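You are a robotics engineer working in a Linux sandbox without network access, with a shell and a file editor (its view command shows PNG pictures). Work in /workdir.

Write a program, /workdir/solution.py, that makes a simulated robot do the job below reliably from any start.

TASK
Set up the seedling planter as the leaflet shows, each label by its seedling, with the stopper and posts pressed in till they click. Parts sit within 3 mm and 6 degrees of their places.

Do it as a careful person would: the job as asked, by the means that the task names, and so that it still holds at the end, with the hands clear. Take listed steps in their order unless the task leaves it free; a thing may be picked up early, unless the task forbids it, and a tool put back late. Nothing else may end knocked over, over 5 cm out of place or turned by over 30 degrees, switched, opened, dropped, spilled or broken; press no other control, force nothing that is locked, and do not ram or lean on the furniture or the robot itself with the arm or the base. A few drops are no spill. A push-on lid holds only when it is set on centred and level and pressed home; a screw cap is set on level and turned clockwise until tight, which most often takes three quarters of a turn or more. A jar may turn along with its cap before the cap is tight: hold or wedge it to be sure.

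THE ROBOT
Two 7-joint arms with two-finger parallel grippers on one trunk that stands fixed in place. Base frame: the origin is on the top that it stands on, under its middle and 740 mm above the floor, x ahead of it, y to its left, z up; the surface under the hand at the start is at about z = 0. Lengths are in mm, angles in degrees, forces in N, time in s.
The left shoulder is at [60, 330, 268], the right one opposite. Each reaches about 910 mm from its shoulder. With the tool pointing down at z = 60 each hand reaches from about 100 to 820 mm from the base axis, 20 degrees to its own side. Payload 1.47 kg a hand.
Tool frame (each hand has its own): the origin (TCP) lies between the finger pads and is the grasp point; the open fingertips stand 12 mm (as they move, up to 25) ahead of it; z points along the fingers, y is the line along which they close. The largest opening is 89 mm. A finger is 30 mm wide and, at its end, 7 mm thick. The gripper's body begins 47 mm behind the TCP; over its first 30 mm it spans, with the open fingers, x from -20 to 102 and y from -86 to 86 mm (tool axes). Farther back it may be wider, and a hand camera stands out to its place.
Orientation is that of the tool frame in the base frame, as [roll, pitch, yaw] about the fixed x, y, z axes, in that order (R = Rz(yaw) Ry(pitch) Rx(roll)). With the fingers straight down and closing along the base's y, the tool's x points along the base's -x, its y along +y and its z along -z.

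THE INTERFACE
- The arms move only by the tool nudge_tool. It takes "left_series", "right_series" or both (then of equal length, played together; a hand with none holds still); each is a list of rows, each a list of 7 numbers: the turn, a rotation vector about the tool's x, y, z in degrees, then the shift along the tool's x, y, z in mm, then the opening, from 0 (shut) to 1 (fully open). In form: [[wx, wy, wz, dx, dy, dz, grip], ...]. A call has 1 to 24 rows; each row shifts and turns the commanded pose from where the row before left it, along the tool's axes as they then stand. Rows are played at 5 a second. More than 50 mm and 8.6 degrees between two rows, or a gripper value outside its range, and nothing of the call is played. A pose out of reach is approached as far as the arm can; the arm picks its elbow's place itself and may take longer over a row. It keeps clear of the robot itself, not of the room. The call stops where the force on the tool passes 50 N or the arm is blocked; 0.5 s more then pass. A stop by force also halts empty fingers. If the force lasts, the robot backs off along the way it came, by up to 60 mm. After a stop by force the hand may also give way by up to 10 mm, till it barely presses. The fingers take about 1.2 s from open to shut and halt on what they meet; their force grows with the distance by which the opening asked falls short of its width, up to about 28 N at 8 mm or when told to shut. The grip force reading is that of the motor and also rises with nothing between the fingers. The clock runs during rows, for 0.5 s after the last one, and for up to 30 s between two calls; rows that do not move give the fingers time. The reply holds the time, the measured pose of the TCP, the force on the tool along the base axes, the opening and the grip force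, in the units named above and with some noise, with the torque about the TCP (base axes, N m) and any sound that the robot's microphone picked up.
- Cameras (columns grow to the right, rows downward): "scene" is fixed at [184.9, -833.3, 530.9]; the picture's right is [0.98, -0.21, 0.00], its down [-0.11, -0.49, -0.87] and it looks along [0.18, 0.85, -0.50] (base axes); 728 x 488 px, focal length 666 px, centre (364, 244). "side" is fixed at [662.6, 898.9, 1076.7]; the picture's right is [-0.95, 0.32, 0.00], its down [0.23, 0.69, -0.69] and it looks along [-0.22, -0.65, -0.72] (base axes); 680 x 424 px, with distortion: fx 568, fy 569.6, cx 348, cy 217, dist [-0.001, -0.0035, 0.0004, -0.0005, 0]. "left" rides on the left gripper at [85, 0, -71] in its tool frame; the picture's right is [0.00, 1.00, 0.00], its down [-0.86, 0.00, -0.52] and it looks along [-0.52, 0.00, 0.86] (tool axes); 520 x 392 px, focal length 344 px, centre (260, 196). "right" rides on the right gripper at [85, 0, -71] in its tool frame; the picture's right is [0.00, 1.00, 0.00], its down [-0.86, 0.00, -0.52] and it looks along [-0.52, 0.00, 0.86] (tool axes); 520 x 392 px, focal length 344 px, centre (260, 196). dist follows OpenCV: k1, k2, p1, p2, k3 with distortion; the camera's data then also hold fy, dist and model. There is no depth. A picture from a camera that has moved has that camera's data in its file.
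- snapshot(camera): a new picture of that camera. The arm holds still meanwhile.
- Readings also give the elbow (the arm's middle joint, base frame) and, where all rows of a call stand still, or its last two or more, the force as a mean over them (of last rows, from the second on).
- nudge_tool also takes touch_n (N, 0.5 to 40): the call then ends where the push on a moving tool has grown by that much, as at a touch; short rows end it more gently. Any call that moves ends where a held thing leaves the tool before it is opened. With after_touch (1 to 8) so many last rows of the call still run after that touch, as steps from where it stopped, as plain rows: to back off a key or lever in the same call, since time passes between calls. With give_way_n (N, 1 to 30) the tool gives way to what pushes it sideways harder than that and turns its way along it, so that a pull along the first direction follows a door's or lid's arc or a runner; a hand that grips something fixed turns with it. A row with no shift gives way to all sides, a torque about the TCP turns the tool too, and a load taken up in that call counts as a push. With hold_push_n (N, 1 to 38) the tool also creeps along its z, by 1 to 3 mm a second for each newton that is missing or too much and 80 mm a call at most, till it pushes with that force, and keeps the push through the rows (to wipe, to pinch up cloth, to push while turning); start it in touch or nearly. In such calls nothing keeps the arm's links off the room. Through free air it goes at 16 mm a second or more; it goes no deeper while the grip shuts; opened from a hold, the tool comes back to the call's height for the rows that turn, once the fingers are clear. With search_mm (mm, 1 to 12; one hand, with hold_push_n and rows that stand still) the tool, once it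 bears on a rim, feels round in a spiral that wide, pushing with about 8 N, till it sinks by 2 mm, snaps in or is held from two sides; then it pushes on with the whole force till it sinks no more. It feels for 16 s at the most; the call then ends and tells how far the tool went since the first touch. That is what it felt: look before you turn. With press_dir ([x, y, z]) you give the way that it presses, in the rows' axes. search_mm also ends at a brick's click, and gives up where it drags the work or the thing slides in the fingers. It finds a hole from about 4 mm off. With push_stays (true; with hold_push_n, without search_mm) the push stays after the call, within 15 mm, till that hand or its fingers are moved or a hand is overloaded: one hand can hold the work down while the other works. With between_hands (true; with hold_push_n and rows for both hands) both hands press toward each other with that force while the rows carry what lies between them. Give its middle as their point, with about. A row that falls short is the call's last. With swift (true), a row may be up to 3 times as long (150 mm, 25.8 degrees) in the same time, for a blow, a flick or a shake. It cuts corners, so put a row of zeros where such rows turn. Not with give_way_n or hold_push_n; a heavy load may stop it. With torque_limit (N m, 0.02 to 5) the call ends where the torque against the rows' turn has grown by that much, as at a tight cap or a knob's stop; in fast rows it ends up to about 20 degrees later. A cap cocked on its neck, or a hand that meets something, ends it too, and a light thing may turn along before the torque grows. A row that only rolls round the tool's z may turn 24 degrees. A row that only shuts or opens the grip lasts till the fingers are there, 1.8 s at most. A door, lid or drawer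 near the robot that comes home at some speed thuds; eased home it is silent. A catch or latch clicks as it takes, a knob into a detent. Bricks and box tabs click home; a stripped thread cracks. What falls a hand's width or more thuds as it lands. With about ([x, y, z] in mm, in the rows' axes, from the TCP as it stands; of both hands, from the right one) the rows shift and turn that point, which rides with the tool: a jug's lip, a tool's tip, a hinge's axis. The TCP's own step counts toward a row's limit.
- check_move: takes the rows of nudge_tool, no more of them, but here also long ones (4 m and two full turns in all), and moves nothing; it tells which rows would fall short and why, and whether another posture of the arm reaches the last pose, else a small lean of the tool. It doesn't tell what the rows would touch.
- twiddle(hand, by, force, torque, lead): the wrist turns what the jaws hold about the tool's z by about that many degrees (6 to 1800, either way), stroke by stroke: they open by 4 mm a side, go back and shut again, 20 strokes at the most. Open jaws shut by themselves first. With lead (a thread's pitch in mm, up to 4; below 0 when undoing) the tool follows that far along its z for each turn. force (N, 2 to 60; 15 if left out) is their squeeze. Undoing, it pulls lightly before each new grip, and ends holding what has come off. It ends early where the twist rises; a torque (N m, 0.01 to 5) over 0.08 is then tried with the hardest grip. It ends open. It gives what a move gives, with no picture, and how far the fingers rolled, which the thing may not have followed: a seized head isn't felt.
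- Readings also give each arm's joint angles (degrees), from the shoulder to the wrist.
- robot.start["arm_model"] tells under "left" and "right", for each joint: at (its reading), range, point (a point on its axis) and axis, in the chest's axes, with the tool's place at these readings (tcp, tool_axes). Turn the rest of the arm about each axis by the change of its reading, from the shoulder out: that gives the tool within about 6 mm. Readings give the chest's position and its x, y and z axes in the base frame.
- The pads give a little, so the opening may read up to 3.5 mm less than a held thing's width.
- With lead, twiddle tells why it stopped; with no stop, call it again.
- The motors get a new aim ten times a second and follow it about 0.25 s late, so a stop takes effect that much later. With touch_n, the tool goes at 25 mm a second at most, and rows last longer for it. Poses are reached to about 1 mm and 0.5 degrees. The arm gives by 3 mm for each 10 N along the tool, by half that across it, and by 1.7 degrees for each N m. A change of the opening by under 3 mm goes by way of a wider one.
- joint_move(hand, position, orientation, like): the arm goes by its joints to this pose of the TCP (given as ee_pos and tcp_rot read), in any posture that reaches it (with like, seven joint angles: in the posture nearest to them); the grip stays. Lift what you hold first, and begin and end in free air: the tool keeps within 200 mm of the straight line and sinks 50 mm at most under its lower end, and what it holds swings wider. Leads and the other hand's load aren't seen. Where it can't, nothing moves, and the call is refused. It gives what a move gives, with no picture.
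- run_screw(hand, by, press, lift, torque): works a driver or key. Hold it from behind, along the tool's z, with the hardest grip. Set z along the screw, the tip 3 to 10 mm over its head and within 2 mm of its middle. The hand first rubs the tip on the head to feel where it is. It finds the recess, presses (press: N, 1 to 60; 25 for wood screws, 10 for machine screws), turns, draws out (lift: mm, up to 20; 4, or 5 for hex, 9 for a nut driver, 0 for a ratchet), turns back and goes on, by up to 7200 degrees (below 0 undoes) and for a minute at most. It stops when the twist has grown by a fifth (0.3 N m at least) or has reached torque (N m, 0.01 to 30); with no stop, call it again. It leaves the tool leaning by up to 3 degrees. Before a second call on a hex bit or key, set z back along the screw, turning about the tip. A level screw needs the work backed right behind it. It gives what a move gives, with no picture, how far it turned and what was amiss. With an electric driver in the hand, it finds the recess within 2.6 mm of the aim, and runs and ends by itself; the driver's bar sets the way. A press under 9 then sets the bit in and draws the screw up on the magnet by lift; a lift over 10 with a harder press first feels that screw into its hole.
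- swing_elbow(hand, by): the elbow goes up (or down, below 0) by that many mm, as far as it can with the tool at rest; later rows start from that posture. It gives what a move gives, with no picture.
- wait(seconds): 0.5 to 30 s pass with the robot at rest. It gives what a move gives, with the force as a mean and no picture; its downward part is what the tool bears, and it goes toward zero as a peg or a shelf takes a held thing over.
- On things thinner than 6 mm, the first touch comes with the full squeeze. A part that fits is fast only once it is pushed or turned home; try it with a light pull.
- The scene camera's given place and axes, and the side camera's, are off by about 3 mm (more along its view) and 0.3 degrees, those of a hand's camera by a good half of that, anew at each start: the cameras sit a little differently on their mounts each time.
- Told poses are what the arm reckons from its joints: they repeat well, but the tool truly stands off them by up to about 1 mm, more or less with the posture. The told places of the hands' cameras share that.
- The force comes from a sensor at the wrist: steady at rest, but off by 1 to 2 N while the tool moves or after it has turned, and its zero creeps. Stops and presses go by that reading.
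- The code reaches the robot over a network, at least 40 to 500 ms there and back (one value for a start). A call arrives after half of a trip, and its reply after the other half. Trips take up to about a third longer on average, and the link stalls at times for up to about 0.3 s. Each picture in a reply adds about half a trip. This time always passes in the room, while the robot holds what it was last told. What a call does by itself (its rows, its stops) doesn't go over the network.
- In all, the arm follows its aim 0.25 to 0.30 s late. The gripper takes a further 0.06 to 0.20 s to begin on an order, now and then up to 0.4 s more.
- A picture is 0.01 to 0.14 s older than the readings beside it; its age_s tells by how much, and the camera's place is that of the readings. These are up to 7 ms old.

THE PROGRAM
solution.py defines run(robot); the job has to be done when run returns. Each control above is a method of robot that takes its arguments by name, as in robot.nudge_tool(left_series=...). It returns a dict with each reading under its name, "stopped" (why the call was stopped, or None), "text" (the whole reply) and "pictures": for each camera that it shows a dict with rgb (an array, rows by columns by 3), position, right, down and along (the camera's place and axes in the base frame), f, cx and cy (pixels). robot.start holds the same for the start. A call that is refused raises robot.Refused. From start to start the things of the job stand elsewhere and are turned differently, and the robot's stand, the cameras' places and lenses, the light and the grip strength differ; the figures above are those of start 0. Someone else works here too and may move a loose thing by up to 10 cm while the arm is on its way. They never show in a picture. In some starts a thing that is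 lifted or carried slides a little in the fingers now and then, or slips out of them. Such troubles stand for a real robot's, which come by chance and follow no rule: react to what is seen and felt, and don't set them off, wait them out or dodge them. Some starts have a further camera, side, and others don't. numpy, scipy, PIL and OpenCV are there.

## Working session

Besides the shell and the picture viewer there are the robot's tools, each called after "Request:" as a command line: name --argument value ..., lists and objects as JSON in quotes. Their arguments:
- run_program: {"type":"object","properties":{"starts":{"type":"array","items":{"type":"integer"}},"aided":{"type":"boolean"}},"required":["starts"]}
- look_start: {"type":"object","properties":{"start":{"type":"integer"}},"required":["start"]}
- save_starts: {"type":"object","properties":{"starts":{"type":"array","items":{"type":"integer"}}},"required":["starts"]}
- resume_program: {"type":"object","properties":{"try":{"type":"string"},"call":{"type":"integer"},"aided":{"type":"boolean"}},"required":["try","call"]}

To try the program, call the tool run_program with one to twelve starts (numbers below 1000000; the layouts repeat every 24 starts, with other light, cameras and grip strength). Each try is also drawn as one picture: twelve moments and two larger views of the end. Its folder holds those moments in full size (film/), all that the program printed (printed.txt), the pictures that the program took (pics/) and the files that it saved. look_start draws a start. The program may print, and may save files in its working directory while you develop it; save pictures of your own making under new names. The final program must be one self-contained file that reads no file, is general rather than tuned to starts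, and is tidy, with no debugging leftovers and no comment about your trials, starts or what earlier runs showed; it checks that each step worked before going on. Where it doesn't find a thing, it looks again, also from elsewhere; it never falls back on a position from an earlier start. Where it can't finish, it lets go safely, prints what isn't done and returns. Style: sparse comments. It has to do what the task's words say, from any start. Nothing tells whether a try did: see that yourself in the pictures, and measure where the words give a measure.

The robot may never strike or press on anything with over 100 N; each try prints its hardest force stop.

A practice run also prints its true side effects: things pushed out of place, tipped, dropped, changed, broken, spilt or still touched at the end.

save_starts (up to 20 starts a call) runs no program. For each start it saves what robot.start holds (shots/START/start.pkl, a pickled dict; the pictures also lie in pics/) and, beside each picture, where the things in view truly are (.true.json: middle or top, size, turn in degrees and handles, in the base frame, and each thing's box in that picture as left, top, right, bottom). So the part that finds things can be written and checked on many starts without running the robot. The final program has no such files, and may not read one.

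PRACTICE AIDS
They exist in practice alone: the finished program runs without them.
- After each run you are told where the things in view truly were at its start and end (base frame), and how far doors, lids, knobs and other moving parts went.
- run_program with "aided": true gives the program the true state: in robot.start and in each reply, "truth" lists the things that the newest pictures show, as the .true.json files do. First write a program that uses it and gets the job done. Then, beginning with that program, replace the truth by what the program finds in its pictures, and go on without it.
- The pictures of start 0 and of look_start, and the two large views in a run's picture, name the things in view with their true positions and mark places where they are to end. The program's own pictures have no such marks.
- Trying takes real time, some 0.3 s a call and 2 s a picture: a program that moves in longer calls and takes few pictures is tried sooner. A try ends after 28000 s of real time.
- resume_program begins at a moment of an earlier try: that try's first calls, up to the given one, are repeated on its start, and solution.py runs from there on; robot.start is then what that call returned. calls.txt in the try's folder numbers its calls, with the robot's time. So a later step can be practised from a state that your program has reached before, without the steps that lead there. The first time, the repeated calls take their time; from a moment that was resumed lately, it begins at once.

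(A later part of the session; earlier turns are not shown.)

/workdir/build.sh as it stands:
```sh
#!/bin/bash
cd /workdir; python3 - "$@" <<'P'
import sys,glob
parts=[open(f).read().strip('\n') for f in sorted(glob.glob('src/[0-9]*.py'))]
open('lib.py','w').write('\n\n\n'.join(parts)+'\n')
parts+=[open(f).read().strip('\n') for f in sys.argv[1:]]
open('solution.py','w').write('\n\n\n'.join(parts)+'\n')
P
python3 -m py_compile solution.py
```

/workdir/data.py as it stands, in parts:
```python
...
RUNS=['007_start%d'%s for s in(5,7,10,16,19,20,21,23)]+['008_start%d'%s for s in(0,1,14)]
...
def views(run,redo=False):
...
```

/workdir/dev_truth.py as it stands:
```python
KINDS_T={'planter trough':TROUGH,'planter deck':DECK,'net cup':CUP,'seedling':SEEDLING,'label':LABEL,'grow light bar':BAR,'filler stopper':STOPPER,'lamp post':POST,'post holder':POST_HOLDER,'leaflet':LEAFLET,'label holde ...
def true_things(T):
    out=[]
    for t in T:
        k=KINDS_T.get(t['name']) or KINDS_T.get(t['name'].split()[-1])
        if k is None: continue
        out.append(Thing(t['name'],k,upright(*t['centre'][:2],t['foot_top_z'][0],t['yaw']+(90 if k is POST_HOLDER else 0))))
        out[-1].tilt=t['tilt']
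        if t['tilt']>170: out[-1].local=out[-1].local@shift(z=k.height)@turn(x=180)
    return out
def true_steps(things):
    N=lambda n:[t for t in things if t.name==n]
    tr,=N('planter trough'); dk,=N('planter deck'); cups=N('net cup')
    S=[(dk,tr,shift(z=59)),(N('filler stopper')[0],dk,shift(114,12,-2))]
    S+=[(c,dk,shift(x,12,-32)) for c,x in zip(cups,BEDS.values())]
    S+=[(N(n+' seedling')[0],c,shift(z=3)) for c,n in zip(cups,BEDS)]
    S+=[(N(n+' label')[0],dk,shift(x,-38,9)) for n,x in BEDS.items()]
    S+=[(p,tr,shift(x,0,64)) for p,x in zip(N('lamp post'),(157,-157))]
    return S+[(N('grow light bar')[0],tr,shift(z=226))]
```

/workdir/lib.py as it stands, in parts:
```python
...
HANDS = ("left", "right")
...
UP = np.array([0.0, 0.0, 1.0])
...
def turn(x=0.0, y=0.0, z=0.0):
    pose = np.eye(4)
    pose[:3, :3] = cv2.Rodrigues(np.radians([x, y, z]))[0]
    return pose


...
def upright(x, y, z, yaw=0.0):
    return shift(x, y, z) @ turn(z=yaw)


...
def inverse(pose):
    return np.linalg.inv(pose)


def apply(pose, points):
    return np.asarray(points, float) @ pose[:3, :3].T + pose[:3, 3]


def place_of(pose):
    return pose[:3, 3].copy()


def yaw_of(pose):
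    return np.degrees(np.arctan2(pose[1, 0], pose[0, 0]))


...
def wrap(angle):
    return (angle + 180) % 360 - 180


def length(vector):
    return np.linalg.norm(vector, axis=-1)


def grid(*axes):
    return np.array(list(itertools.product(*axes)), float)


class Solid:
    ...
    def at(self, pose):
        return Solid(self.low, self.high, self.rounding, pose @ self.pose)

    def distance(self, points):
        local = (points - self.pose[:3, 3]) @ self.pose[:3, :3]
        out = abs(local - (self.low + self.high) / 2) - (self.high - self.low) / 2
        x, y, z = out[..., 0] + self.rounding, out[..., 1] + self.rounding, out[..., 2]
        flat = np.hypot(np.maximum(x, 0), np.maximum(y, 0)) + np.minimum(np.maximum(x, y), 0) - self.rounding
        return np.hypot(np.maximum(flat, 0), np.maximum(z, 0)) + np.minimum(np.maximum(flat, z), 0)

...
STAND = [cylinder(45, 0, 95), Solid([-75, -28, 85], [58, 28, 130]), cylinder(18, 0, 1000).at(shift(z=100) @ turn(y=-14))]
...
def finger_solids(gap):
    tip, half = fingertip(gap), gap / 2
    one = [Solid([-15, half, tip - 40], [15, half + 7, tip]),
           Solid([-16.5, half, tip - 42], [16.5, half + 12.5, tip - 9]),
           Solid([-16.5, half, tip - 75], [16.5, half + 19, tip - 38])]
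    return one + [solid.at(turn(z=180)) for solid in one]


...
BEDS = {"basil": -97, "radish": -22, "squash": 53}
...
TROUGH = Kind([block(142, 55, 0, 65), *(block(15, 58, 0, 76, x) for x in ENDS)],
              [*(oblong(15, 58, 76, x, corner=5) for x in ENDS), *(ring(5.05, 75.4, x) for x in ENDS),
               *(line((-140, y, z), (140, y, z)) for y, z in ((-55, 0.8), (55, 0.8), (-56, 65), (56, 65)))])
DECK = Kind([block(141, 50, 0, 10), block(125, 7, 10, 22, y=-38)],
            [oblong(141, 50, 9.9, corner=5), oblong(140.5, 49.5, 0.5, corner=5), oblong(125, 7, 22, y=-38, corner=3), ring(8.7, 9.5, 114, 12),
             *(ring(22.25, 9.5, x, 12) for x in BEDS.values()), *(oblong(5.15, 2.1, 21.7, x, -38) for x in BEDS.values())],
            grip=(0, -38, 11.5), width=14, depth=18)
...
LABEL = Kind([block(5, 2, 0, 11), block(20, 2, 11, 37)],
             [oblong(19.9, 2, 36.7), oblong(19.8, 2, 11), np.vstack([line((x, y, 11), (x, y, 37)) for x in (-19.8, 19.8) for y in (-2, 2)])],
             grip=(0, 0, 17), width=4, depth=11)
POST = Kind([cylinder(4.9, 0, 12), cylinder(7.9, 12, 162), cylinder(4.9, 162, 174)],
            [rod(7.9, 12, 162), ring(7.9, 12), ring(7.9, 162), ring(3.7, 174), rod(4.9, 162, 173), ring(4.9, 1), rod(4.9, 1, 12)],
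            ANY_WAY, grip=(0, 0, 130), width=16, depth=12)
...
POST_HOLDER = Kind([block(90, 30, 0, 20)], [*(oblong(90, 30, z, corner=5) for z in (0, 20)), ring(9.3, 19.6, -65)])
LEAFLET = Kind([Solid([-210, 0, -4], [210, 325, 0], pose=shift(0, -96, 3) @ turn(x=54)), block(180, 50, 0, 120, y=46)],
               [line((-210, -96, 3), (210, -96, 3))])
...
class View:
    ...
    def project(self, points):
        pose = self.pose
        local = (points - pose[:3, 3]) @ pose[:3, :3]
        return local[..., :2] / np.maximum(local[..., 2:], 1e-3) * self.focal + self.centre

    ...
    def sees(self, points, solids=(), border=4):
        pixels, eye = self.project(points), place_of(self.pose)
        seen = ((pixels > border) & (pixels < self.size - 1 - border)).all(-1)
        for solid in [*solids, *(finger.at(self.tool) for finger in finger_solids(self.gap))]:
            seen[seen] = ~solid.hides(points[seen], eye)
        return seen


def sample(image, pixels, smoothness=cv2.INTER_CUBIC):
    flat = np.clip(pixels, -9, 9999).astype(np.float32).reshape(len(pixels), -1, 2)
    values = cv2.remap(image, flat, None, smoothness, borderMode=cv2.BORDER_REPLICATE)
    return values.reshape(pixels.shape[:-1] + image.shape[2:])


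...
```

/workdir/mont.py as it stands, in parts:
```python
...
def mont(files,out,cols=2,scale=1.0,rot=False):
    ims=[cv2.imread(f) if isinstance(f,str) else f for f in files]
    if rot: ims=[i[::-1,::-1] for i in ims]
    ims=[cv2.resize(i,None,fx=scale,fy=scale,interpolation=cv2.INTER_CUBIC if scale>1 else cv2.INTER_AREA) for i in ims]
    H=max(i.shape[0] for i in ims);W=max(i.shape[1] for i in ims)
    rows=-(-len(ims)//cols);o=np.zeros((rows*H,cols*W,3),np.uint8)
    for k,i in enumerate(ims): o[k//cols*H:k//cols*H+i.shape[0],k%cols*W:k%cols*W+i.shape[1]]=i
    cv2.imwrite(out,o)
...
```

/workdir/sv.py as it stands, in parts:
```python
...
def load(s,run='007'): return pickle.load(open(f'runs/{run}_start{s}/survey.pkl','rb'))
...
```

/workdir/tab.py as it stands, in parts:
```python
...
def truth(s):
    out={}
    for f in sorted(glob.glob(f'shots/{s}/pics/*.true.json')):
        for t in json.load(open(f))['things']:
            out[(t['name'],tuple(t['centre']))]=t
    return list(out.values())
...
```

View /workdir/start0/pics/000_scene.png

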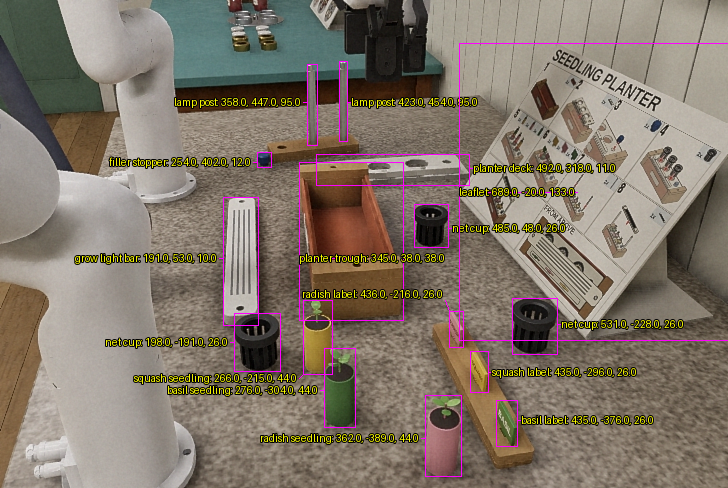

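```bash
cd /workdir && cat mont.py tab.py && python3 -c "
from data import *
vs=views('007_start10')
mont([v.rgb.astype(np.uint8)[:,:,::-1] for v in vs],'v/a.png',4,.9)
print(vs[0].truth[:2])
"
```

```text
import sys,cv2,numpy as np
def mont(files,out,cols=2,scale=1.0,rot=False):
    ims=[cv2.imread(f) if isinstance(f,str) else f for f in files]
    if rot: ims=[i[::-1,::-1] for i in ims]
    ims=[cv2.resize(i,None,fx=scale,fy=scale,interpolation=cv2.INTER_CUBIC if scale>1 else cv2.INTER_AREA) for i in ims]
    H=max(i.shape[0] for i in ims);W=max(i.shape[1] for i in ims)
    rows=-(-len(ims)//cols);o=np.zeros((rows*H,cols*W,3),np.uint8)
    for k,i in enumerate(ims): o[k//cols*H:k//cols*H+i.shape[0],k%cols*W:k%cols*W+i.shape[1]]=i
    cv2.imwrite(out,o)
if __name__=='__main__':
    mont(sys.argv[4:],'v/a.png',int(sys.argv[1]),float(sys.argv[2]),sys.argv[3]=='1')
import json,glob,pickle,numpy as np
def truth(s):
    out={}
    for f in sorted(glob.glob(f'shots/{s}/pics/*.true.json')):
        for t in json.load(open(f))['things']:
            out[(t['name'],tuple(t['centre']))]=t
    return list(out.values())
if __name__=='__main__':
  for s in range(24):
    T=sorted(truth(s),key=lambda t:t['name'].split()[-1]+t['name'])
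    d=pickle.load(open(f'shots/{s}/start.pkl','rb'))
    print(s,'side' in d['pictures'],' '.join(f"{t['name'].split()[0][:2]+t['name'].split()[-1][:3].upper()}({t['centre'][0]:.0f},{t['centre'][1]:.0f}"+(f",{t['yaw']:.0f}" if t['size'][0]!=t['size'][1] else '')+")" for t in T))
[{'name': 'planter trough', 'centre': [329.0, 104.0, 38.0], 'size': [344.0, 116.0, 76.0], 'yaw': 91.0, 'tilt': 0, 'foot_top_z': [0.0, 76.0]}, {'name': 'planter deck', 'centre': [486.0, 59.0, 11.0], 'size': [282.0, 100.0, 22.0], 'yaw': 94.0, 'tilt': 0, 'foot_top_z': [0.0, 22.0]}]
```

View /workdir/v/a.png

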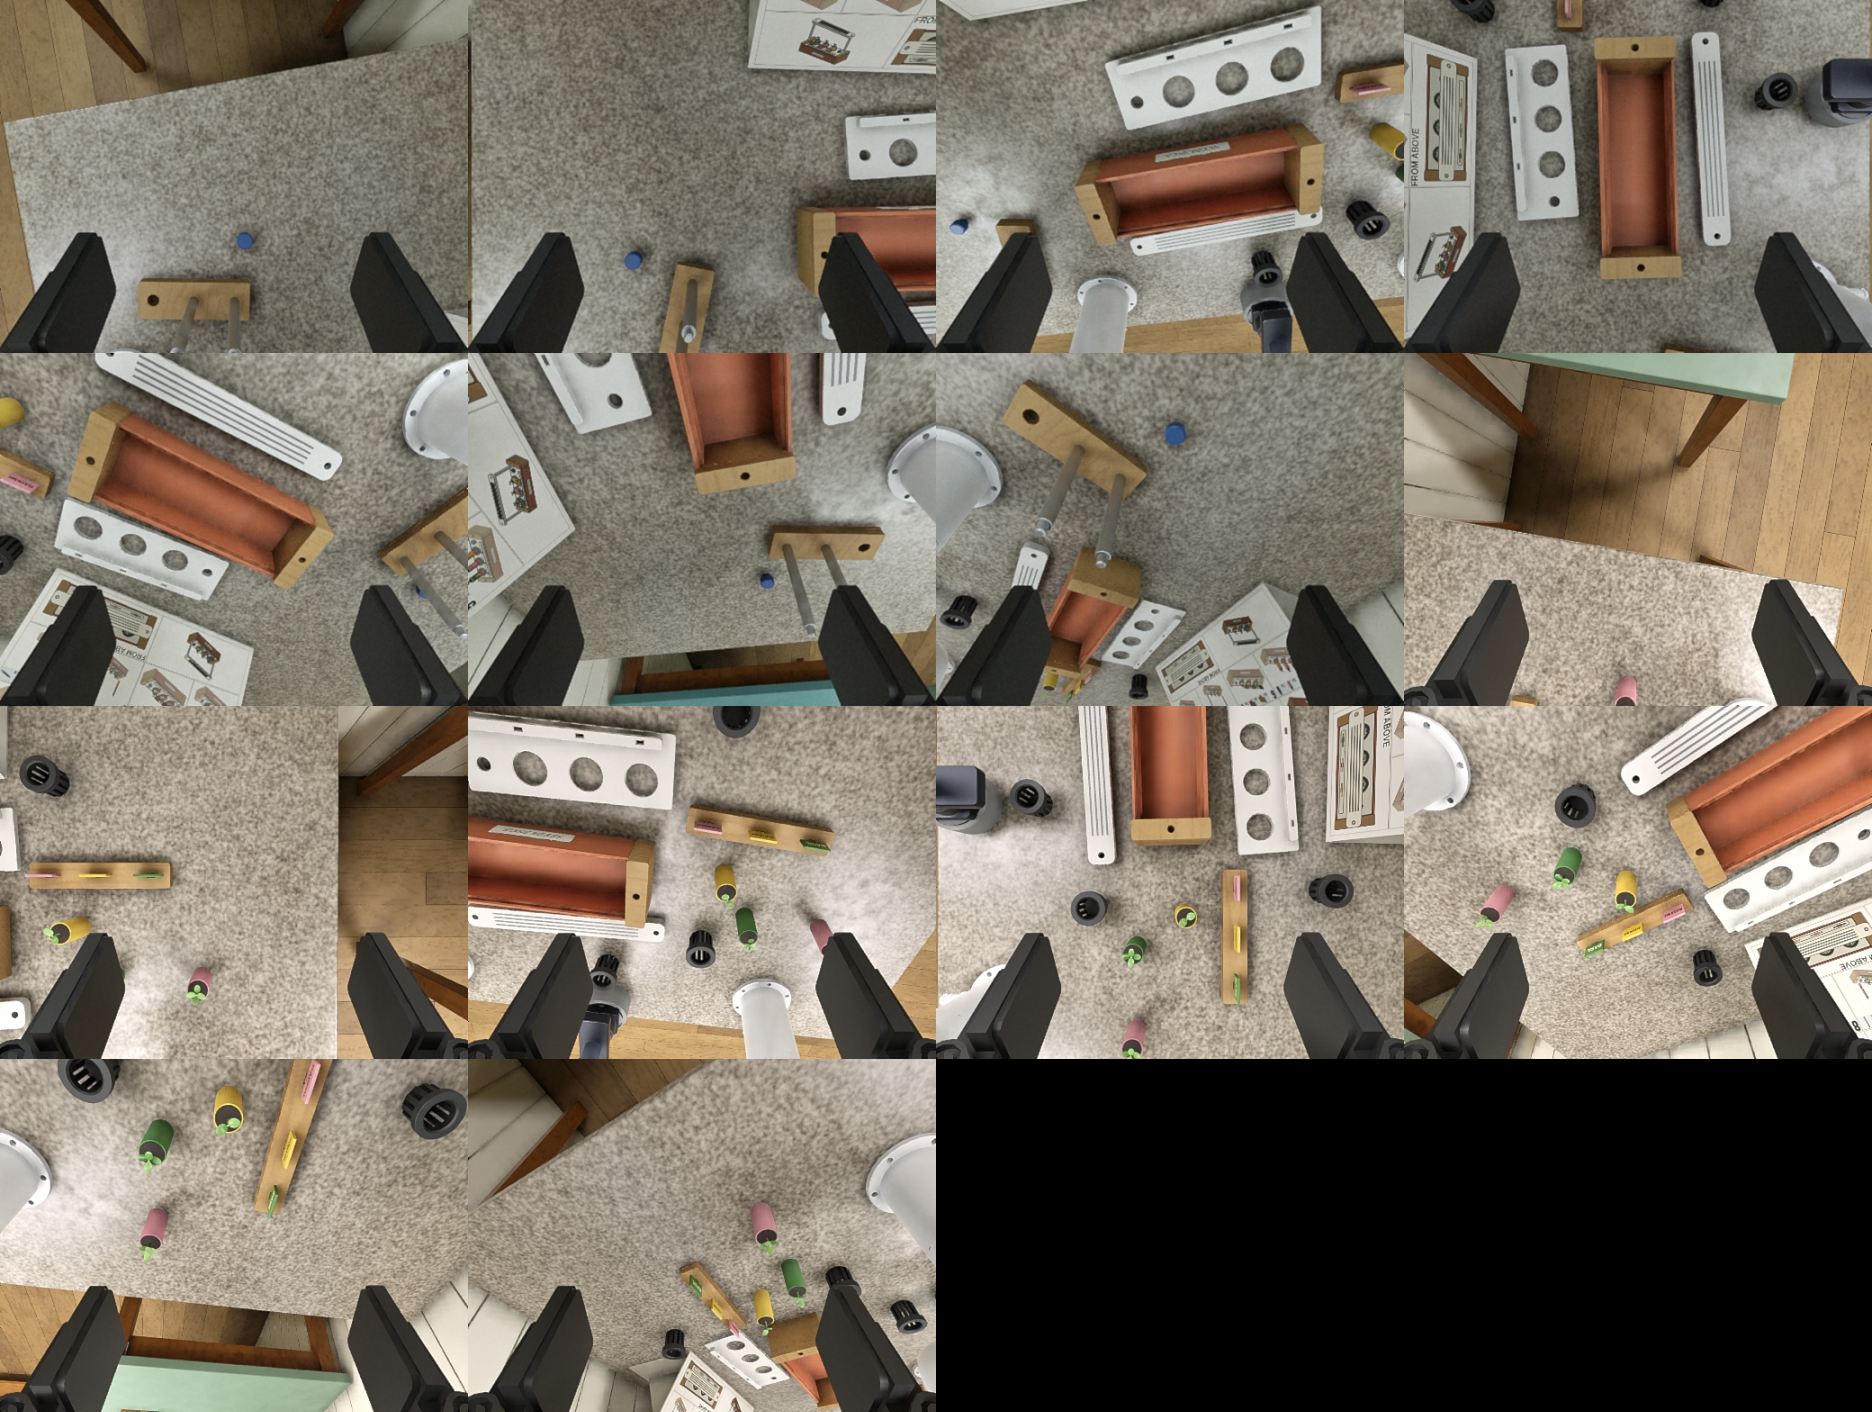

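```bash
cd /workdir && cat ed.py && cat > t_cls.py <<'E'
from data import *
import sys
COLOURS = {
    "white": ((-0.16, 0.0), (-0.22, -0.03), (0.25, 9)),
    "black": ((-0.2, 0.08), (-0.25, 0.05), (-9, -0.55)),
    "wood": ((0.05, 0.32), (0.14, 0.55), (-1.2, 9)),
    "clay": ((0.33, 9), (0.1, 0.7), (-9, 9)),
    "blue": ((-9, -0.11), (-9, -0.23), (-9, 9)),
    "basil": ((-9, -0.1), (0.2, 9), (-9, 9)),
    "radish": ((0.15, 0.7), (-0.35, 0.06), (-9, 9)),
    "squash": ((-0.03, 0.35), (0.55, 9), (-9, 9))}
PAINT=dict(white=(255,255,255),black=(0,0,0),wood=(200,150,90),clay=(220,60,20),blue=(0,0,255),basil=(0,200,0),radish=(255,100,200),squash=(255,255,0))
def white(v):
    p=v.rgb[::4,::4].reshape(-1,3); p=p[(p.min(1)>.6*p.max(1))&(p.max(1)>55)]; return np.median(p,0)
ims=[]
for run in RUNS[:10]:
  VS=[v for v in views(run) if v.tag=='survey']; W={}
  for h in HANDS:
    w=np.array([white(v) for v in VS if v.hand==h]); W[h]=np.median(w/w[:,1:2],0)
    v=[v for v in VS if v.hand==h][-4 if h=='right' else -3]
    f=np.log(cv2.GaussianBlur(v.rgb,(0,0),.8)/(W[v.hand]*white(v)[1])+.04); f=np.dstack([f[...,0]-f[...,1],f[...,1]-f[...,2],f.max(2)])
    im=np.full(v.rgb.shape,110,np.uint8)
    for n,r in COLOURS.items():
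        lo,hi=np.array(r).T; im[((f>lo)&(f<hi)).all(2)]=PAINT[n][::-1]
    ims.append(im)
mont(ims,'v/a.png',5,.7)
E
python3 t_cls.py
```

```text
def sub(f,a,b):
    s=open(f).read(); assert s.count(a)>=1,(f,a); open(f,'w').write(s.replace(a,b))
```

View /workdir/v/a.png

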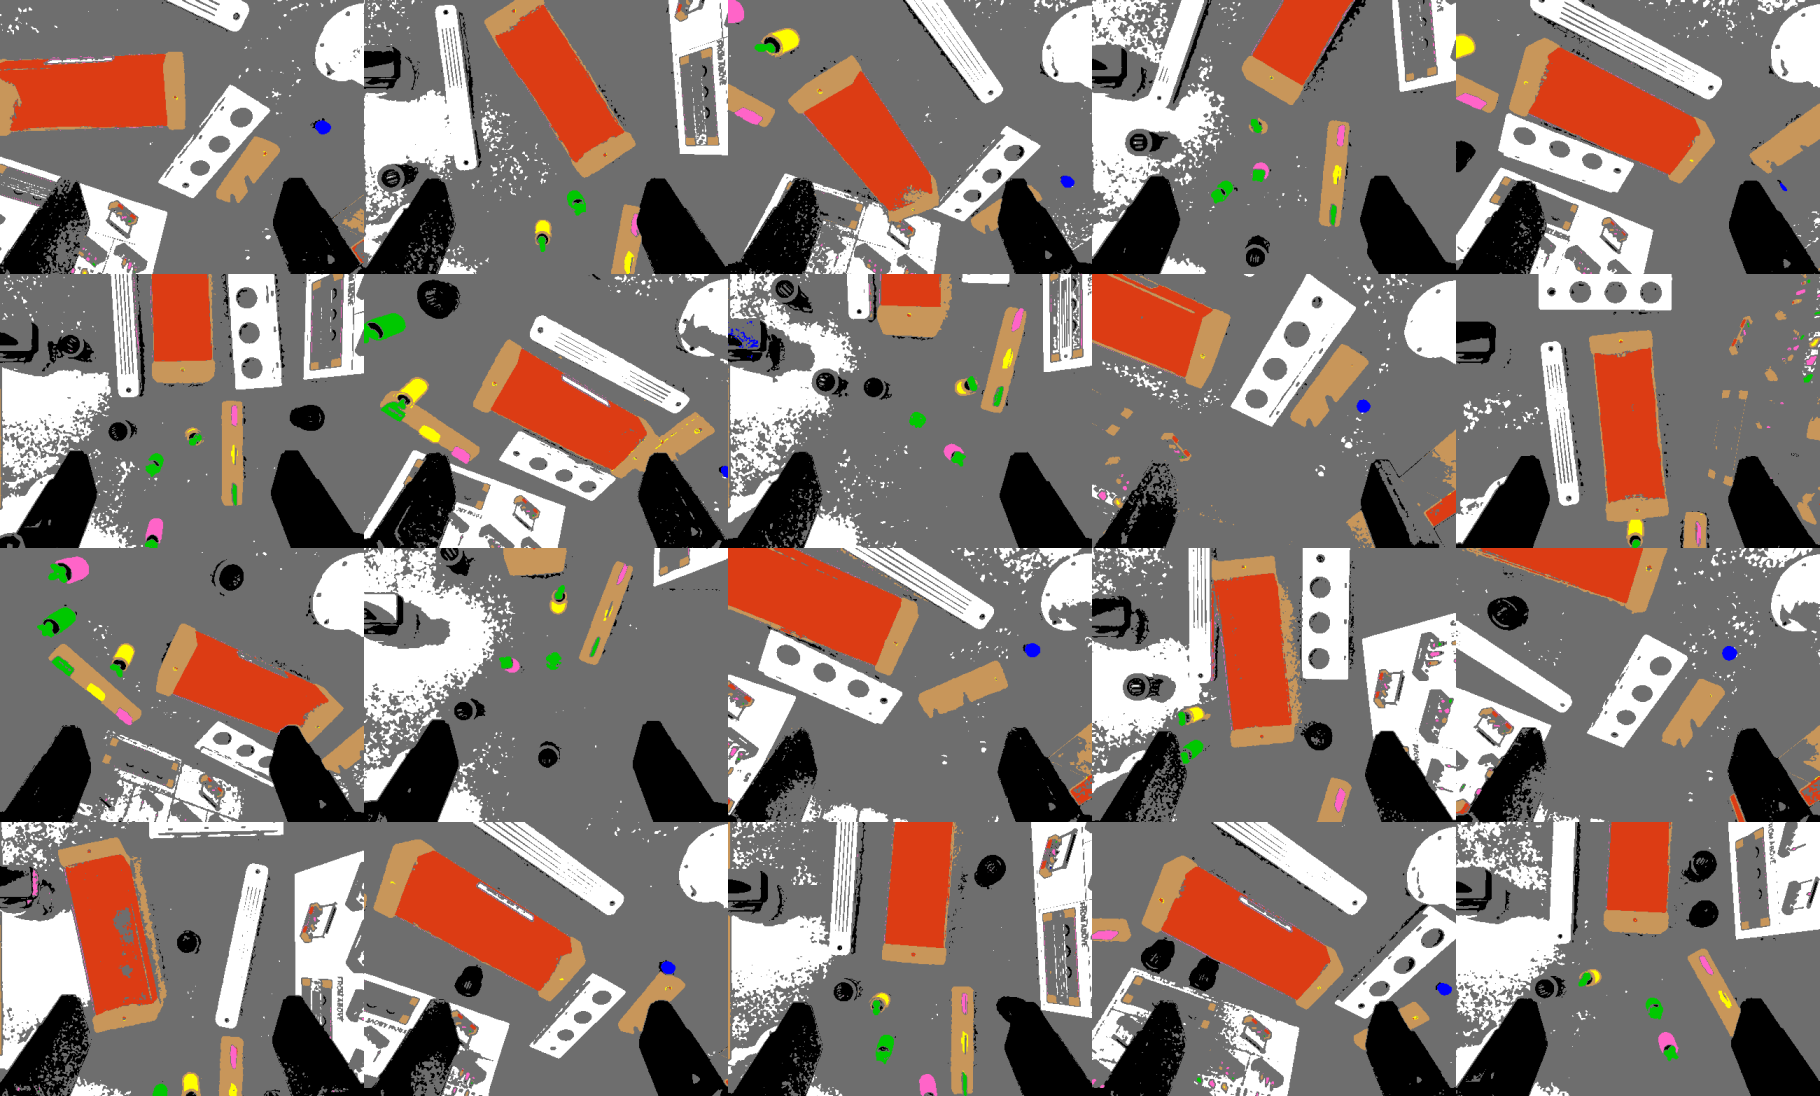

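```bash
cd /workdir && cat > src/50_finding.py <<'E'
# ---------------------------------------------------------------- finding things

# Log of red over green, of green over blue and of brightness, against the table's: none, full, full, none.
COLOURS = {"white": [(-0.25, -0.15, 0.02, 0.1), (-0.3, -0.2, 0.02, 0.12), (0.05, 0.45, 8, 9)],
           "black": [(-0.3, -0.2, 0.06, 0.14), (-0.35, -0.22, 0.02, 0.12), (-9, -8, -0.8, 0.0)],
           "wood": [(0.02, 0.07, 0.28, 0.38), (0.1, 0.18, 0.5, 0.62), (-1.6, -1.0, 8, 9)],
           "clay": [(0.28, 0.38, 8, 9), (0.05, 0.14, 0.7, 0.9), (-9, -8, 8, 9)],
           "blue": [(-9, -8, -0.16, -0.08), (-9, -8, -0.3, -0.2), (-9, -8, 8, 9)],
           "basil": [(-9, -8, -0.12, -0.04), (0.1, 0.25, 8, 9), (-9, -8, 8, 9)],
           "radish": [(0.1, 0.2, 0.6, 0.8), (-0.45, -0.3, 0.02, 0.1), (-1.6, -1.0, 8, 9)],
           "squash": [(-0.08, 0.0, 0.3, 0.42), (0.45, 0.62, 8, 9), (-1.6, -1.0, 8, 9)]}
CELL = 3.0


def colour_map(view, colour):
    light = np.log(cv2.GaussianBlur(view.rgb, (0, 0), 0.8) / view.white + 0.04)
    features = light[..., 0] - light[..., 1], light[..., 1] - light[..., 2], light.max(2)
    return np.prod([np.interp(f, ramp, (0, 1, 1, 0)) for f, ramp in zip(features, COLOURS[colour])], 0).astype(np.float32)


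def uncovered(view, solids):
    free = np.ones(view.rgb.shape[:2], np.float32)
    for solid in [*solids, *(finger.at(view.tool) for finger in finger_solids(view.gap))]:
        points = solid.points(100)
        points = points[apply(inverse(view.pose), points)[:, 2] > 15]
        if len(points) > 2:
            cv2.fillConvexPoly(free, cv2.convexHull(np.rint(view.project(points)).astype(np.int32)), 0)
    return cv2.erode(free, np.ones((5, 5)))


def likely_poses(kind, colour, rests, views, area, known, count):
    """The poses within the area (two corners) at which the kind is filled with the colour but not surrounded by it."""
    xs, ys = (np.arange(low, high, CELL) for low, high in zip(*area))
    maps = [np.dstack([colour_map(view, colour), np.ones(view.size[::-1], np.float32)]) * uncovered(view, known)[..., None] for view in views]
    half = int(length(kind.points - kind.middle).max() / CELL) + 6
    patch = np.stack(np.meshgrid(*[np.arange(-half, half + 1) * CELL] * 2, 0.0), -1)[:, :, 0]
    found = []
    for rest, yaws in rests:
        heights = apply(rest, kind.points)[:, 2]
        levels = heights.min() + np.ptp(heights) * np.array([0.15, 0.4, 0.65])
        layers = []
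        for z in levels:
            points = np.stack(np.meshgrid(xs, ys, z), -1)[:, :, 0]
            total = sum(cv2.remap(both, view.project(points).clip(-9, 9999).astype(np.float32), None, cv2.INTER_LINEAR)
                        * np.interp(length(points - place_of(view.pose)), (500, 900), (1, 0.05))[..., None]
                        for view, both in zip(views, maps))
            layers.append([((total[..., 0] + unseen) / (total[..., 1] + 0.2)).astype(np.float32) for unseen in (0.04, 0.06)])
        scores = []
        for yaw in yaws:
            solids = [solid.at(turn(z=yaw) @ rest) for solid in kind.solids]
            gaps = [np.min([solid.distance(patch + z * UP) for solid in solids], 0) for z in levels]
            plan = np.zeros(patch.shape[:2], np.uint8)
            cv2.fillConvexPoly(plan, cv2.convexHull(np.rint(apply(turn(z=yaw) @ rest, kind.points)[:, :2] / CELL + half).astype(np.int32)), 1)
            around = cv2.dilate(plan, np.ones((7, 7))) - plan
            scores.append(sum(cv2.filter2D(within, -1, (gap < 1) / max((gap < 1).sum(), 1)) - cv2.filter2D(without, -1, around / around.sum())
                              for (within, without), gap in zip(layers, gaps)) / len(levels))
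        best = np.max(scores, 0)
        for row, column in np.argwhere((best == cv2.dilate(best, np.ones((11, 11)))) & (best > 0.1)):
            found.append((best[row, column], upright(xs[column], ys[row], 0, yaws[np.argmax([s[row, column] for s in scores])]) @ rest))
    return sorted(found, key=lambda pair: -pair[0])[:count]
E
./build.sh; cat > t_find.py <<'E'
from data import *
import sys
def white(v):
    p=v.rgb[::4,::4].reshape(-1,3); p=p[(p.min(1)>.6*p.max(1))&(p.max(1)>55)]; return np.median(p,0)
def prep(run):
  VS=views(run)
  for h in HANDS:
    w=np.array([white(v) for v in VS if v.hand==h and v.tag=='survey']); W=np.median(w/w[:,1:2],0)
    for v in VS:
        if v.hand==h: v.white=W*white(v)[1]
  return VS
if __name__=='__main__':
 for run in RUNS[int(sys.argv[1])::2]:
  VS=[v for v in prep(run) if v.tag=='survey']; t0=time.time()
  T=true_things({(t['name'],tuple(np.round(np.array(t['centre'])/3))):t for s in VS for t in s.truth}.values()); out=[]
  for name,col,yaws in [('leaflet','white',range(-130,-49,5)),('planter trough','clay',range(0,180,5)),('planter deck','white',range(0,180,5)),('grow light bar','white',range(0,180,4)),('label holder','wood',range(0,180,5)),('post holder','wood',range(0,180,5)),('net cup','black',[0]),('filler stopper','blue',[0])]+[(n+' seedling',n,[0]) for n in BEDS]:
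    ts=[t for t in T if t.name==name]; known=STAND+[s for t in T if t.name!=name and t.kind in ((LEAFLET,) if col=='white' else (LEAFLET,TROUGH,LABEL)) for s in t.solids()]
    c=likely_poses(ts[0].kind,col,[(np.eye(4),yaws)],VS,((40,-650),(800,650)),known,len(ts)+1)
    s=name.split()[0][0]+name.split()[-1][:3]+':'
    for i,(sc,p) in enumerate(c):
        t=min(ts,key=lambda t:length(place_of(t.pose)[:2]-place_of(p)[:2]))
        s+=f" {sc:.2f}"+(f"/{length(place_of(t.pose)[:2]-place_of(p)[:2]):.0f}" if i<len(ts) else '')+(f"/{wrap(2*(yaw_of(p)-yaw_of(t.pose)))/2:.0f}" if len(yaws)>1 and i<1 else '')
    out.append(s)
  print(run[9:],' | '.join(out),round(time.time()-t0),flush=True)
E
export OMP_NUM_THREADS=1 OPENBLAS_NUM_THREADS=1; python3 t_find.py 0 & python3 t_find.py 1; wait
```

```text
5 llea: 0.22/128/-9 0.20 | ptro: 0.50/5/3 | pdec: 0.61/0/1 0.51 | gbar: 0.51/6/-1 0.38 | lhol: 0.71/1/0 0.42 | phol: 0.68/1/-1 0.59 | ncup: 0.50/2 0.45/9 0.42/1 0.15 | fsto: 0.75/1 0.12 | bsee: 0.48/0 | rsee: 0.44/2 | ssee: 0.38/4 13
7 llea: 0.24/113/-10 0.24 | ptro: 0.49/1/1 0.17 | pdec: 0.55/4/0 0.47 | gbar: 0.54/4/-2 0.33 | lhol: 0.75/2/1 0.41 | phol: 0.63/2/1 0.61 | ncup: 0.43/2 0.42/2 0.40/6 0.29 | fsto: 0.75/1 0.12 | bsee: 0.50/1 0.16 | rsee: 0.47/3 | ssee: 0.34/5 13
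10 llea: 0.23/179/-39 0.23 | ptro: 0.48/5/4 0.20 | pdec: 0.67/1/1 0.53 | gbar: 0.52/2/-1 0.40 | lhol: 0.78/1/0 0.39 | phol: 0.65/1/1 0.60 | ncup: 0.45/1 0.41/6 0.36/1 0.20 | fsto: 0.68/2 0.12 | bsee: 0.48/1 | rsee: 0.48/1 | ssee: 0.32/1 13
16 llea: 0.25/139/-6 0.24 | ptro: 0.49/24/-3 0.19 | pdec: 0.66/0/2 0.54 | gbar: 0.55/3/-1 0.36 | lhol: 0.65/2/-1 0.38 | phol: 0.61/524/84 0.60 | ncup: 0.46/2 0.41/4 0.34/1 0.23 | fsto: 0.48/2 0.12 | bsee: 0.53/0 0.13 | rsee: 0.47/3 | ssee: 0.38/1 12
20 llea: 0.25/280/-4 0.21 | ptro: 0.53/19/0 0.18 | pdec: 0.58/1/-1 0.48 | gbar: 0.33/444/29 0.31 | lhol: 0.78/1/0 0.38 | phol: 0.60/621/68 0.60 | ncup: 0.46/1 0.46/0 0.43/1 0.32 | fsto: 0.12/749 | bsee: 0.52/2 0.10 | rsee: 0.45/2 | ssee: 0.34/0 12
19 llea: 0.20/65/5 0.17 | ptro: 0.51/14/-1 | pdec: 0.61/1/1 0.47 | gbar: 0.56/4/-1 0.35 | lhol: 0.71/1/2 0.49 | phol: 0.65/1/0 0.59 | ncup: 0.42/2 0.37/2 0.35/1 0.15 | fsto: 0.76/1 0.12 | bsee: 0.46/2 0.15 | rsee: 0.40/3 | ssee: 0.34/1 13
23 llea: 0.28/83/15 0.26 | ptro: 0.42/6/-2 0.18 | pdec: 0.66/2/-1 0.54 | gbar: 0.63/1/2 0.41 | lhol: 0.68/2/1 0.43 | phol: 0.69/4/-1 0.61 | ncup: 0.42/3 0.35/3 0.27/2 0.18 | fsto: 0.77/2 0.12 | bsee: 0.50/2 0.14 | rsee: 0.48/2 | ssee: 0.40/0 0.10 12
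21 llea: 0.29/79/3 0.29 | ptro: 0.50/6/-1 0.20 | pdec: 0.66/1/1 0.52 | gbar: 0.48/2/1 0.40 | lhol: 0.68/1/2 0.38 | phol: 0.70/1/2 0.59 | ncup: 0.37/3 0.30/6 0.28/6 0.19 | fsto: 0.70/0 0.12 | bsee: 0.47/1 0.11 | rsee: 0.49/3 | ssee: 0.37/6 13
1 llea: 0.31/98/1 0.31 | ptro: 0.51/9/-2 0.19 | pdec: 0.51/3/-4 0.46 | gbar: 0.61/3/0 0.30 | lhol: 0.71/2/1 0.40 | phol: 0.63/3/1 0.59 | ncup: 0.38/3 0.37/3 0.37/2 0.23 | fsto: 0.72/1 0.12 | bsee: 0.51/1 0.12 | rsee: 0.46/2 | ssee: 0.36/5 12
0 llea: 0.25/132/-8 0.23 | ptro: 0.50/7/0 | pdec: 0.57/1/-3 0.46 | gbar: 0.55/4/2 0.34 | lhol: 0.73/1/0 0.42 | phol: 0.61/2/-1 0.59 | ncup: 0.44/1 0.42/3 0.39/2 0.21 | fsto: 0.75/1 0.12 | bsee: 0.47/2 | rsee: 0.47/2 | ssee: 0.39/8 12
14 llea: 0.26/88/0 0.24 | ptro: 0.48/9/-5 0.20 | pdec: 0.63/4/1 0.51 | gbar: 0.54/4/-2 0.43 | lhol: 0.68/1/1 0.44 | phol: 0.66/1/-2 0.58 | ncup: 0.45/2 0.42/3 0.29/10 0.18 | fsto: 0.68/2 0.12 | bsee: 0.52/1 | rsee: 0.47/2 | ssee: 0.36/0 11
```

```bash
cd /workdir && python3 -c "
from t_find import *
VS=prep('007_start20')
T=true_things({(t['name'],tuple(np.round(np.array(t['centre'])/3))):t for s in VS for t in s.truth}.values())
for t in T: print(t.name,place_of(t.pose),yaw_of(t.pose).round())
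L=[t for t in T if t.kind is LEAFLET][0]
mont([(v.rgb*(.6+.4*uncovered(v,STAND+L.solids())[...,None]*[1,0,0]+[0,.4,.4])).astype(np.uint8)[:,:,::-1] for v in VS[1:7]+VS[8:]],'v/a.png',4,.85)
"
```

```text
planter trough [292. 279.   0.] -85.0
planter deck [465. 428.   0.] 86.0
net cup [141. 126.   0.] -93.0
basil seedling [345. -85.   0.] -101.0
basil label [429. -55.   7.] -110.0
net cup [ 334. -275.    0.] 40.0
radish seedling [256. -91.   0.] 147.0
radish label [484.  95.   7.] -110.0
net cup [ 169. -184.    0.] 80.0
squash seedling [355.  37.   0.] 67.0
squash label [457.  20.   7.] -110.0
grow light bar [ 66. 574.   0.] 59.0
filler stopper [242. 713.   0.] 103.0
lamp post [299. 639.   8.] -88.0
lamp post [364. 641.   8.] -88.0
post holder [299. 639.   0.] 2.0
leaflet [658. 287.   0.] -91.0
label holder [457.  20.   0.] -110.0
```

View /workdir/v/a.png

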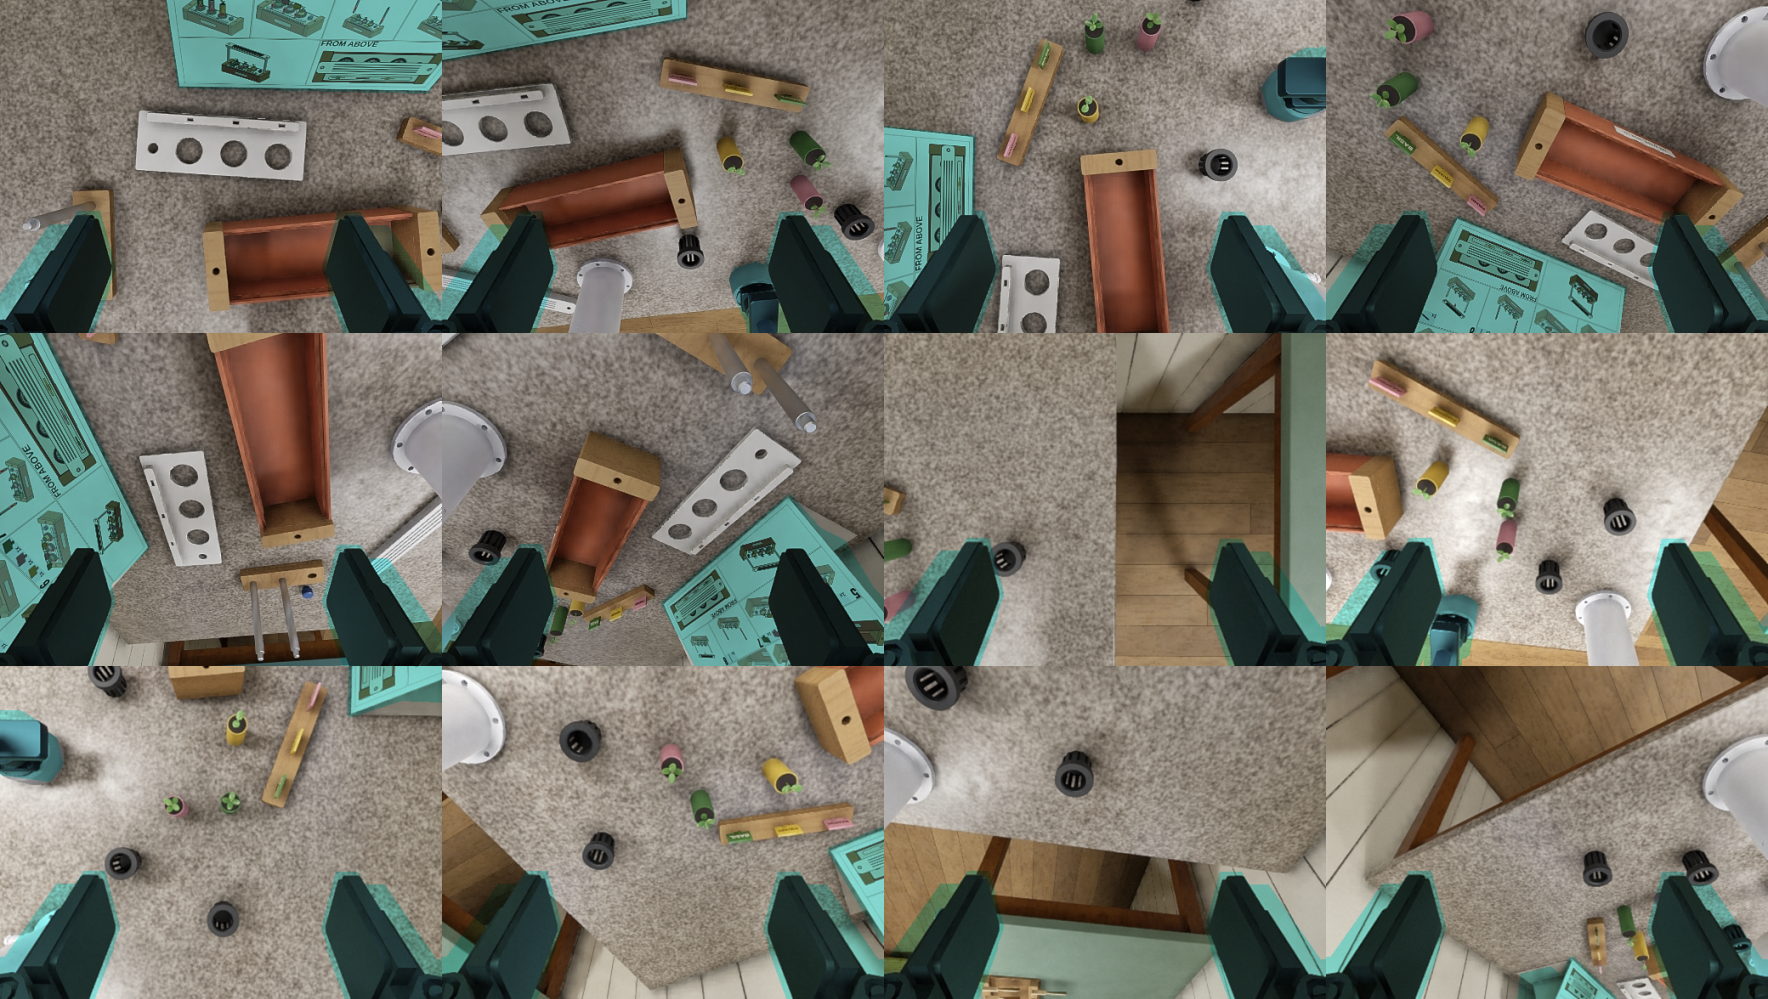

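```bash
cd /workdir && python3 -c "
from t_find import *
for run in ('007_start20','008_start0','007_start16'):
  VS=prep(run)
  for h in HANDS:
    out=[]
    for v in VS:
      if v.hand!=h or v.tag.split()[-1] not in ('survey','hover','done'): continue
      T=true_things(v.truth); d=[t for t in T if t.kind is DECK]; sol=[s for t in T if t.kind not in(DECK,TROUGH) for s in t.solids()]
      if not d: continue
      P=apply(d[0].pose,grid((-130,-60,15,90,130),(-20,10,42),[10])); ok=v.sees(P,sol)
      if ok.sum()>2: out.append('%d/%d'%(np.median(sample(v.rgb,v.project(P[ok]))[:,1]),white(v)[1]))
    print(run,h,*out)
import tab
A=np.array([t['centre'] for s in range(24) for t in tab.truth(s) if t['name']!='leaflet']); print(A.min(0),A.max(0))
A=np.array([t['centre']+[t['yaw']] for s in range(24) for t in tab.truth(s) if t['name']=='leaflet']); print(A.min(0),A.max(0))
print(set(t['name'] for s in range(24) for t in tab.truth(s)))
"
```

```text
007_start20 left 197/132 186/121 157/127 180/129 173/115 183/133 172/117
007_start20 right 203/142
008_start0 left 207/129 200/148 192/133 197/130 208/148 200/141 185/140 191/145 215/142 191/144 189/135 202/142 181/132 191/143
008_start0 right 118/127 187/123 183/136 172/130 162/118 154/127 161/138 149/126
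007_start16 left 164/107 181/121 171/116 172/102 160/114 166/110
007_start16 right 214/158 224/151 216/136 212/142
[  31. -626.    9.] [616. 721.  95.]
[ 593. -227.  133. -100.] [695.  12. 133. -83.]
{'filler stopper', 'label holder', 'grow light bar', 'net cup', 'radish seedling', 'planter deck', 'squash seedling', 'leaflet', 'basil seedling', 'basil label', 'lamp post', 'squash label', 'planter trough', 'radish label'}
```

```bash
cd /workdir && python3 -c "
from data import *
import tab
for s in range(24):
    d=pickle.load(open(f'shots/{s}/start.pkl','rb')); T=true_things(tab.truth(s)); o=[]
    for h in HANDS:
        p=d['pictures'][h]; o.append((p['f'],p['cx'],p['rgb'].shape[:2],'dist' in p, d[h+'_ee_pos'][2]))
    H=[t for t in T if t.kind is POST_HOLDER]; L=[t for t in T if t.kind is LABEL]
    print(s,o[0][0],o[1][0],o[0][1:4]==o[1][1:4]==(260,(392,520),False),o[0][4],o[1][4],[place_of(inverse(H[0].pose)@t.pose)[0].round() for t in T if t.kind is POST] if H else '',[(*place_of(t.pose)[:2],yaw_of(t.pose).round()) for t in L][:1])
" | sed 's/np.float64//g'; grep -n -A14 "STEP 13" runs/008_start0/printed.txt | cut -c1-200 | grep wait; grep -n -A14 "STEP 11" runs/008_start0/printed.txt | cut -c1-200 | grep wait
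```

```text
0 344.5 344.5 True 281.3 370.3  [((435.0), (-376.0), (-90.0))]
1 344.5 344.5 True 285.4 277.9  [((545.0), (-284.0), (-61.0))]
2 344.5 344.5 True 341.5 285.7  [((493.0), (-306.0), (-99.0))]
3 344.5 344.5 True 323.2 270.9  [((501.0), (-127.0), (-82.0))]
4 344.5 344.5 True 300.7 261.7  [((450.0), (-287.0), (-93.0))]
5 344.5 344.5 True 325.4 331.6  [((483.0), (-465.0), (-100.0))]
6 344.5 344.5 True 284.2 288.5  [((471.0), (-338.0), (-92.0))]
7 344.5 344.5 True 328.7 315.9  [((451.0), (-290.0), (-96.0))]
8 344.5 344.5 True 280.2 280.2  [((412.0), (-432.0), (-106.0))]
9 344.5 344.5 True 342.9 311.6  [((438.0), (-500.0), (-90.0))]
10 344.5 344.5 True 362.1 363.8  [((438.0), (-300.0), (-90.0))]
11 344.5 344.5 True 292.8 270.1  [((410.0), (-440.0), (-86.0))]
12 344.5 344.5 True 294.1 283.0  [((415.0), (-190.0), (-100.0))]
13 344.5 344.5 True 297.7 325.4  [((461.0), (-387.0), (-95.0))]
14 344.5 344.5 True 316.8 352.7  [((434.0), (-540.0), (-96.0))]
15 344.5 344.5 True 371.7 367.0  [((505.0), (-210.0), (-72.0))]
16 344.5 344.5 True 360.0 312.5  [((508.0), (-102.0), (-104.0))]
17 344.5 344.5 True 333.3 263.3  [((424.0), (-200.0), (-94.0))]
18 344.5 344.5 True 311.5 346.9  [((418.0), (-434.0), (-88.0))]
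19 344.5 344.5 True 270.2 299.4  [((445.0), (-536.0), (-92.0))]
20 344.5 344.5 True 371.9 335.0  [((429.0), (-55.0), (-110.0))]
21 344.5 344.5 True 305.9 305.9  [((415.0), (-512.0), (-107.0))]
22 344.5 344.5 True 274.9 341.3  [((433.0), (-520.0), (-96.0))]
23 344.5 344.5 True 320.3 372.5  [((428.0), (-491.0), (-91.0))]
464-  # 724.1 wait r [] {'seconds': 0.5} -> [191.2, 53.1, 89.6] [-180.0, 0.1, 85.8] F[0.1, 0.2, 0.1] T[-0.01, 0.01, 0.0] o62.6/0.0  
468-  # 730.4 wait r [] {'seconds': 0.5} -> [191.3, 53.7, 27.9] [180.0, -0.4, 86.3] F[-0.1, 0.1, 0.1] T[-0.02, -0.02, 0.0] o62.6/0.0  
470-  # 734.4 wait r [] {'seconds': 0.5} -> [191.2, 53.8, 27.9] [179.9, -0.5, 86.3] F[0.1, 0.3, 0.1] T[0.06, -0.02, -0.01] o43.9/27.7  
390-  # 629.5 wait l [] {'seconds': 0.5} -> [357.6, 446.5, 225.1] [-179.9, 0.1, 6.1] F[-0.1, 0.3, -0.8] T[-0.05, -0.02, -0.01] o34.3/0.1  
394-  # 636.5 wait l [] {'seconds': 0.5} -> [358.4, 446.8, 163.2] [179.9, -0.2, 6.1] F[0.4, -0.1, 0.0] T[0.01, 0.04, 0.0] o34.3/0.1  
396-  # 639.9 wait l [] {'seconds': 0.5} -> [358.8, 447.6, 163.3] [179.9, -0.2, 6.1] F[0.3, -0.1, 0.4] T[0.0, 0.02, 0.0] o16.0/28.2  
```

```bash
cd /workdir && grep -A24 "STEP 13" runs/008_start0/printed.txt | cut -c1-170 | grep wait | tail -4; python3 -c "
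from data import *
import tab
for s in range(24):
    T=tab.truth(s); H=[t for t in T if t['name']=='post holder']; P=[t for t in T if t['name']=='lamp post']
    if len(P)==2: print(round(length(np.subtract(P[0]['centre'],P[1]['centre']))),end=' ')
print()
for run in RUNS:
    VS=[v for v in views(run) if v.tag=='survey']
    T=true_things({(t['name'],tuple(np.round(np.array(t['centre'])/3))):t for s in VS for t in s.truth}.values())
    H=[t for t in T if t.kind is POST_HOLDER]; print([place_of(inverse(H[0].pose)@t.pose)[0].round().item() for t in T if t.kind is POST],end=' ')
VS=views('008_start0')
mont([v.rgb.astype(np.uint8)[:,:,::-1] for v in VS if v.tag in ('0 hover','0 over','1 hover','1 over','3 over','6 over','9 hover','9 over','11 hover','11 over','13 hover','13 over')],'v/a.png',4,.85)
"
```

```text
  # 734.4 wait r [] {'seconds': 0.5} -> [191.2, 53.8, 27.9] [179.9, -0.5, 86.3] F[0.1, 0.3, 0.1] T[0.06, -0.02, -0.01] o43.9/27.7  
  # 739.2 wait r [] {'seconds': 0.5} -> [191.3, 53.4, 89.4] [179.9, -0.4, 86.3] F[0.0, 0.1, -1.7] T[-0.02, 0.0, -0.01] o43.9/27.8  
  # 744.9 wait r [] {'seconds': 0.5} -> [340.8, 29.6, 316.1] [-180.0, -0.1, 87.0] F[-0.1, 0.1, -1.8] T[-0.02, -0.01, 0.0] o43.9/27.5  
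  # 748.9 wait r [] {'seconds': 0.5} -> [343.0, 28.8, 272.8] [-180.0, -0.1, 87.0] F[-0.1, 0.1, -1.5] T[-0.01, -0.01, -0.01] o43.9/27.6  
65 65 65 65 64 65 65 65 65 65 64 65 65 65 65 65 65 66 65 65 65 65 65 65 
[0.0, 65.0] [0.0, 65.0] [0.0, 64.0] [-0.0, 65.0] [0.0, 65.0] [-0.0, 65.0] [-0.0, 65.0] [-0.0, 65.0] [0.0, 65.0] [0.0, 65.0] [0.0, 65.0] 
```

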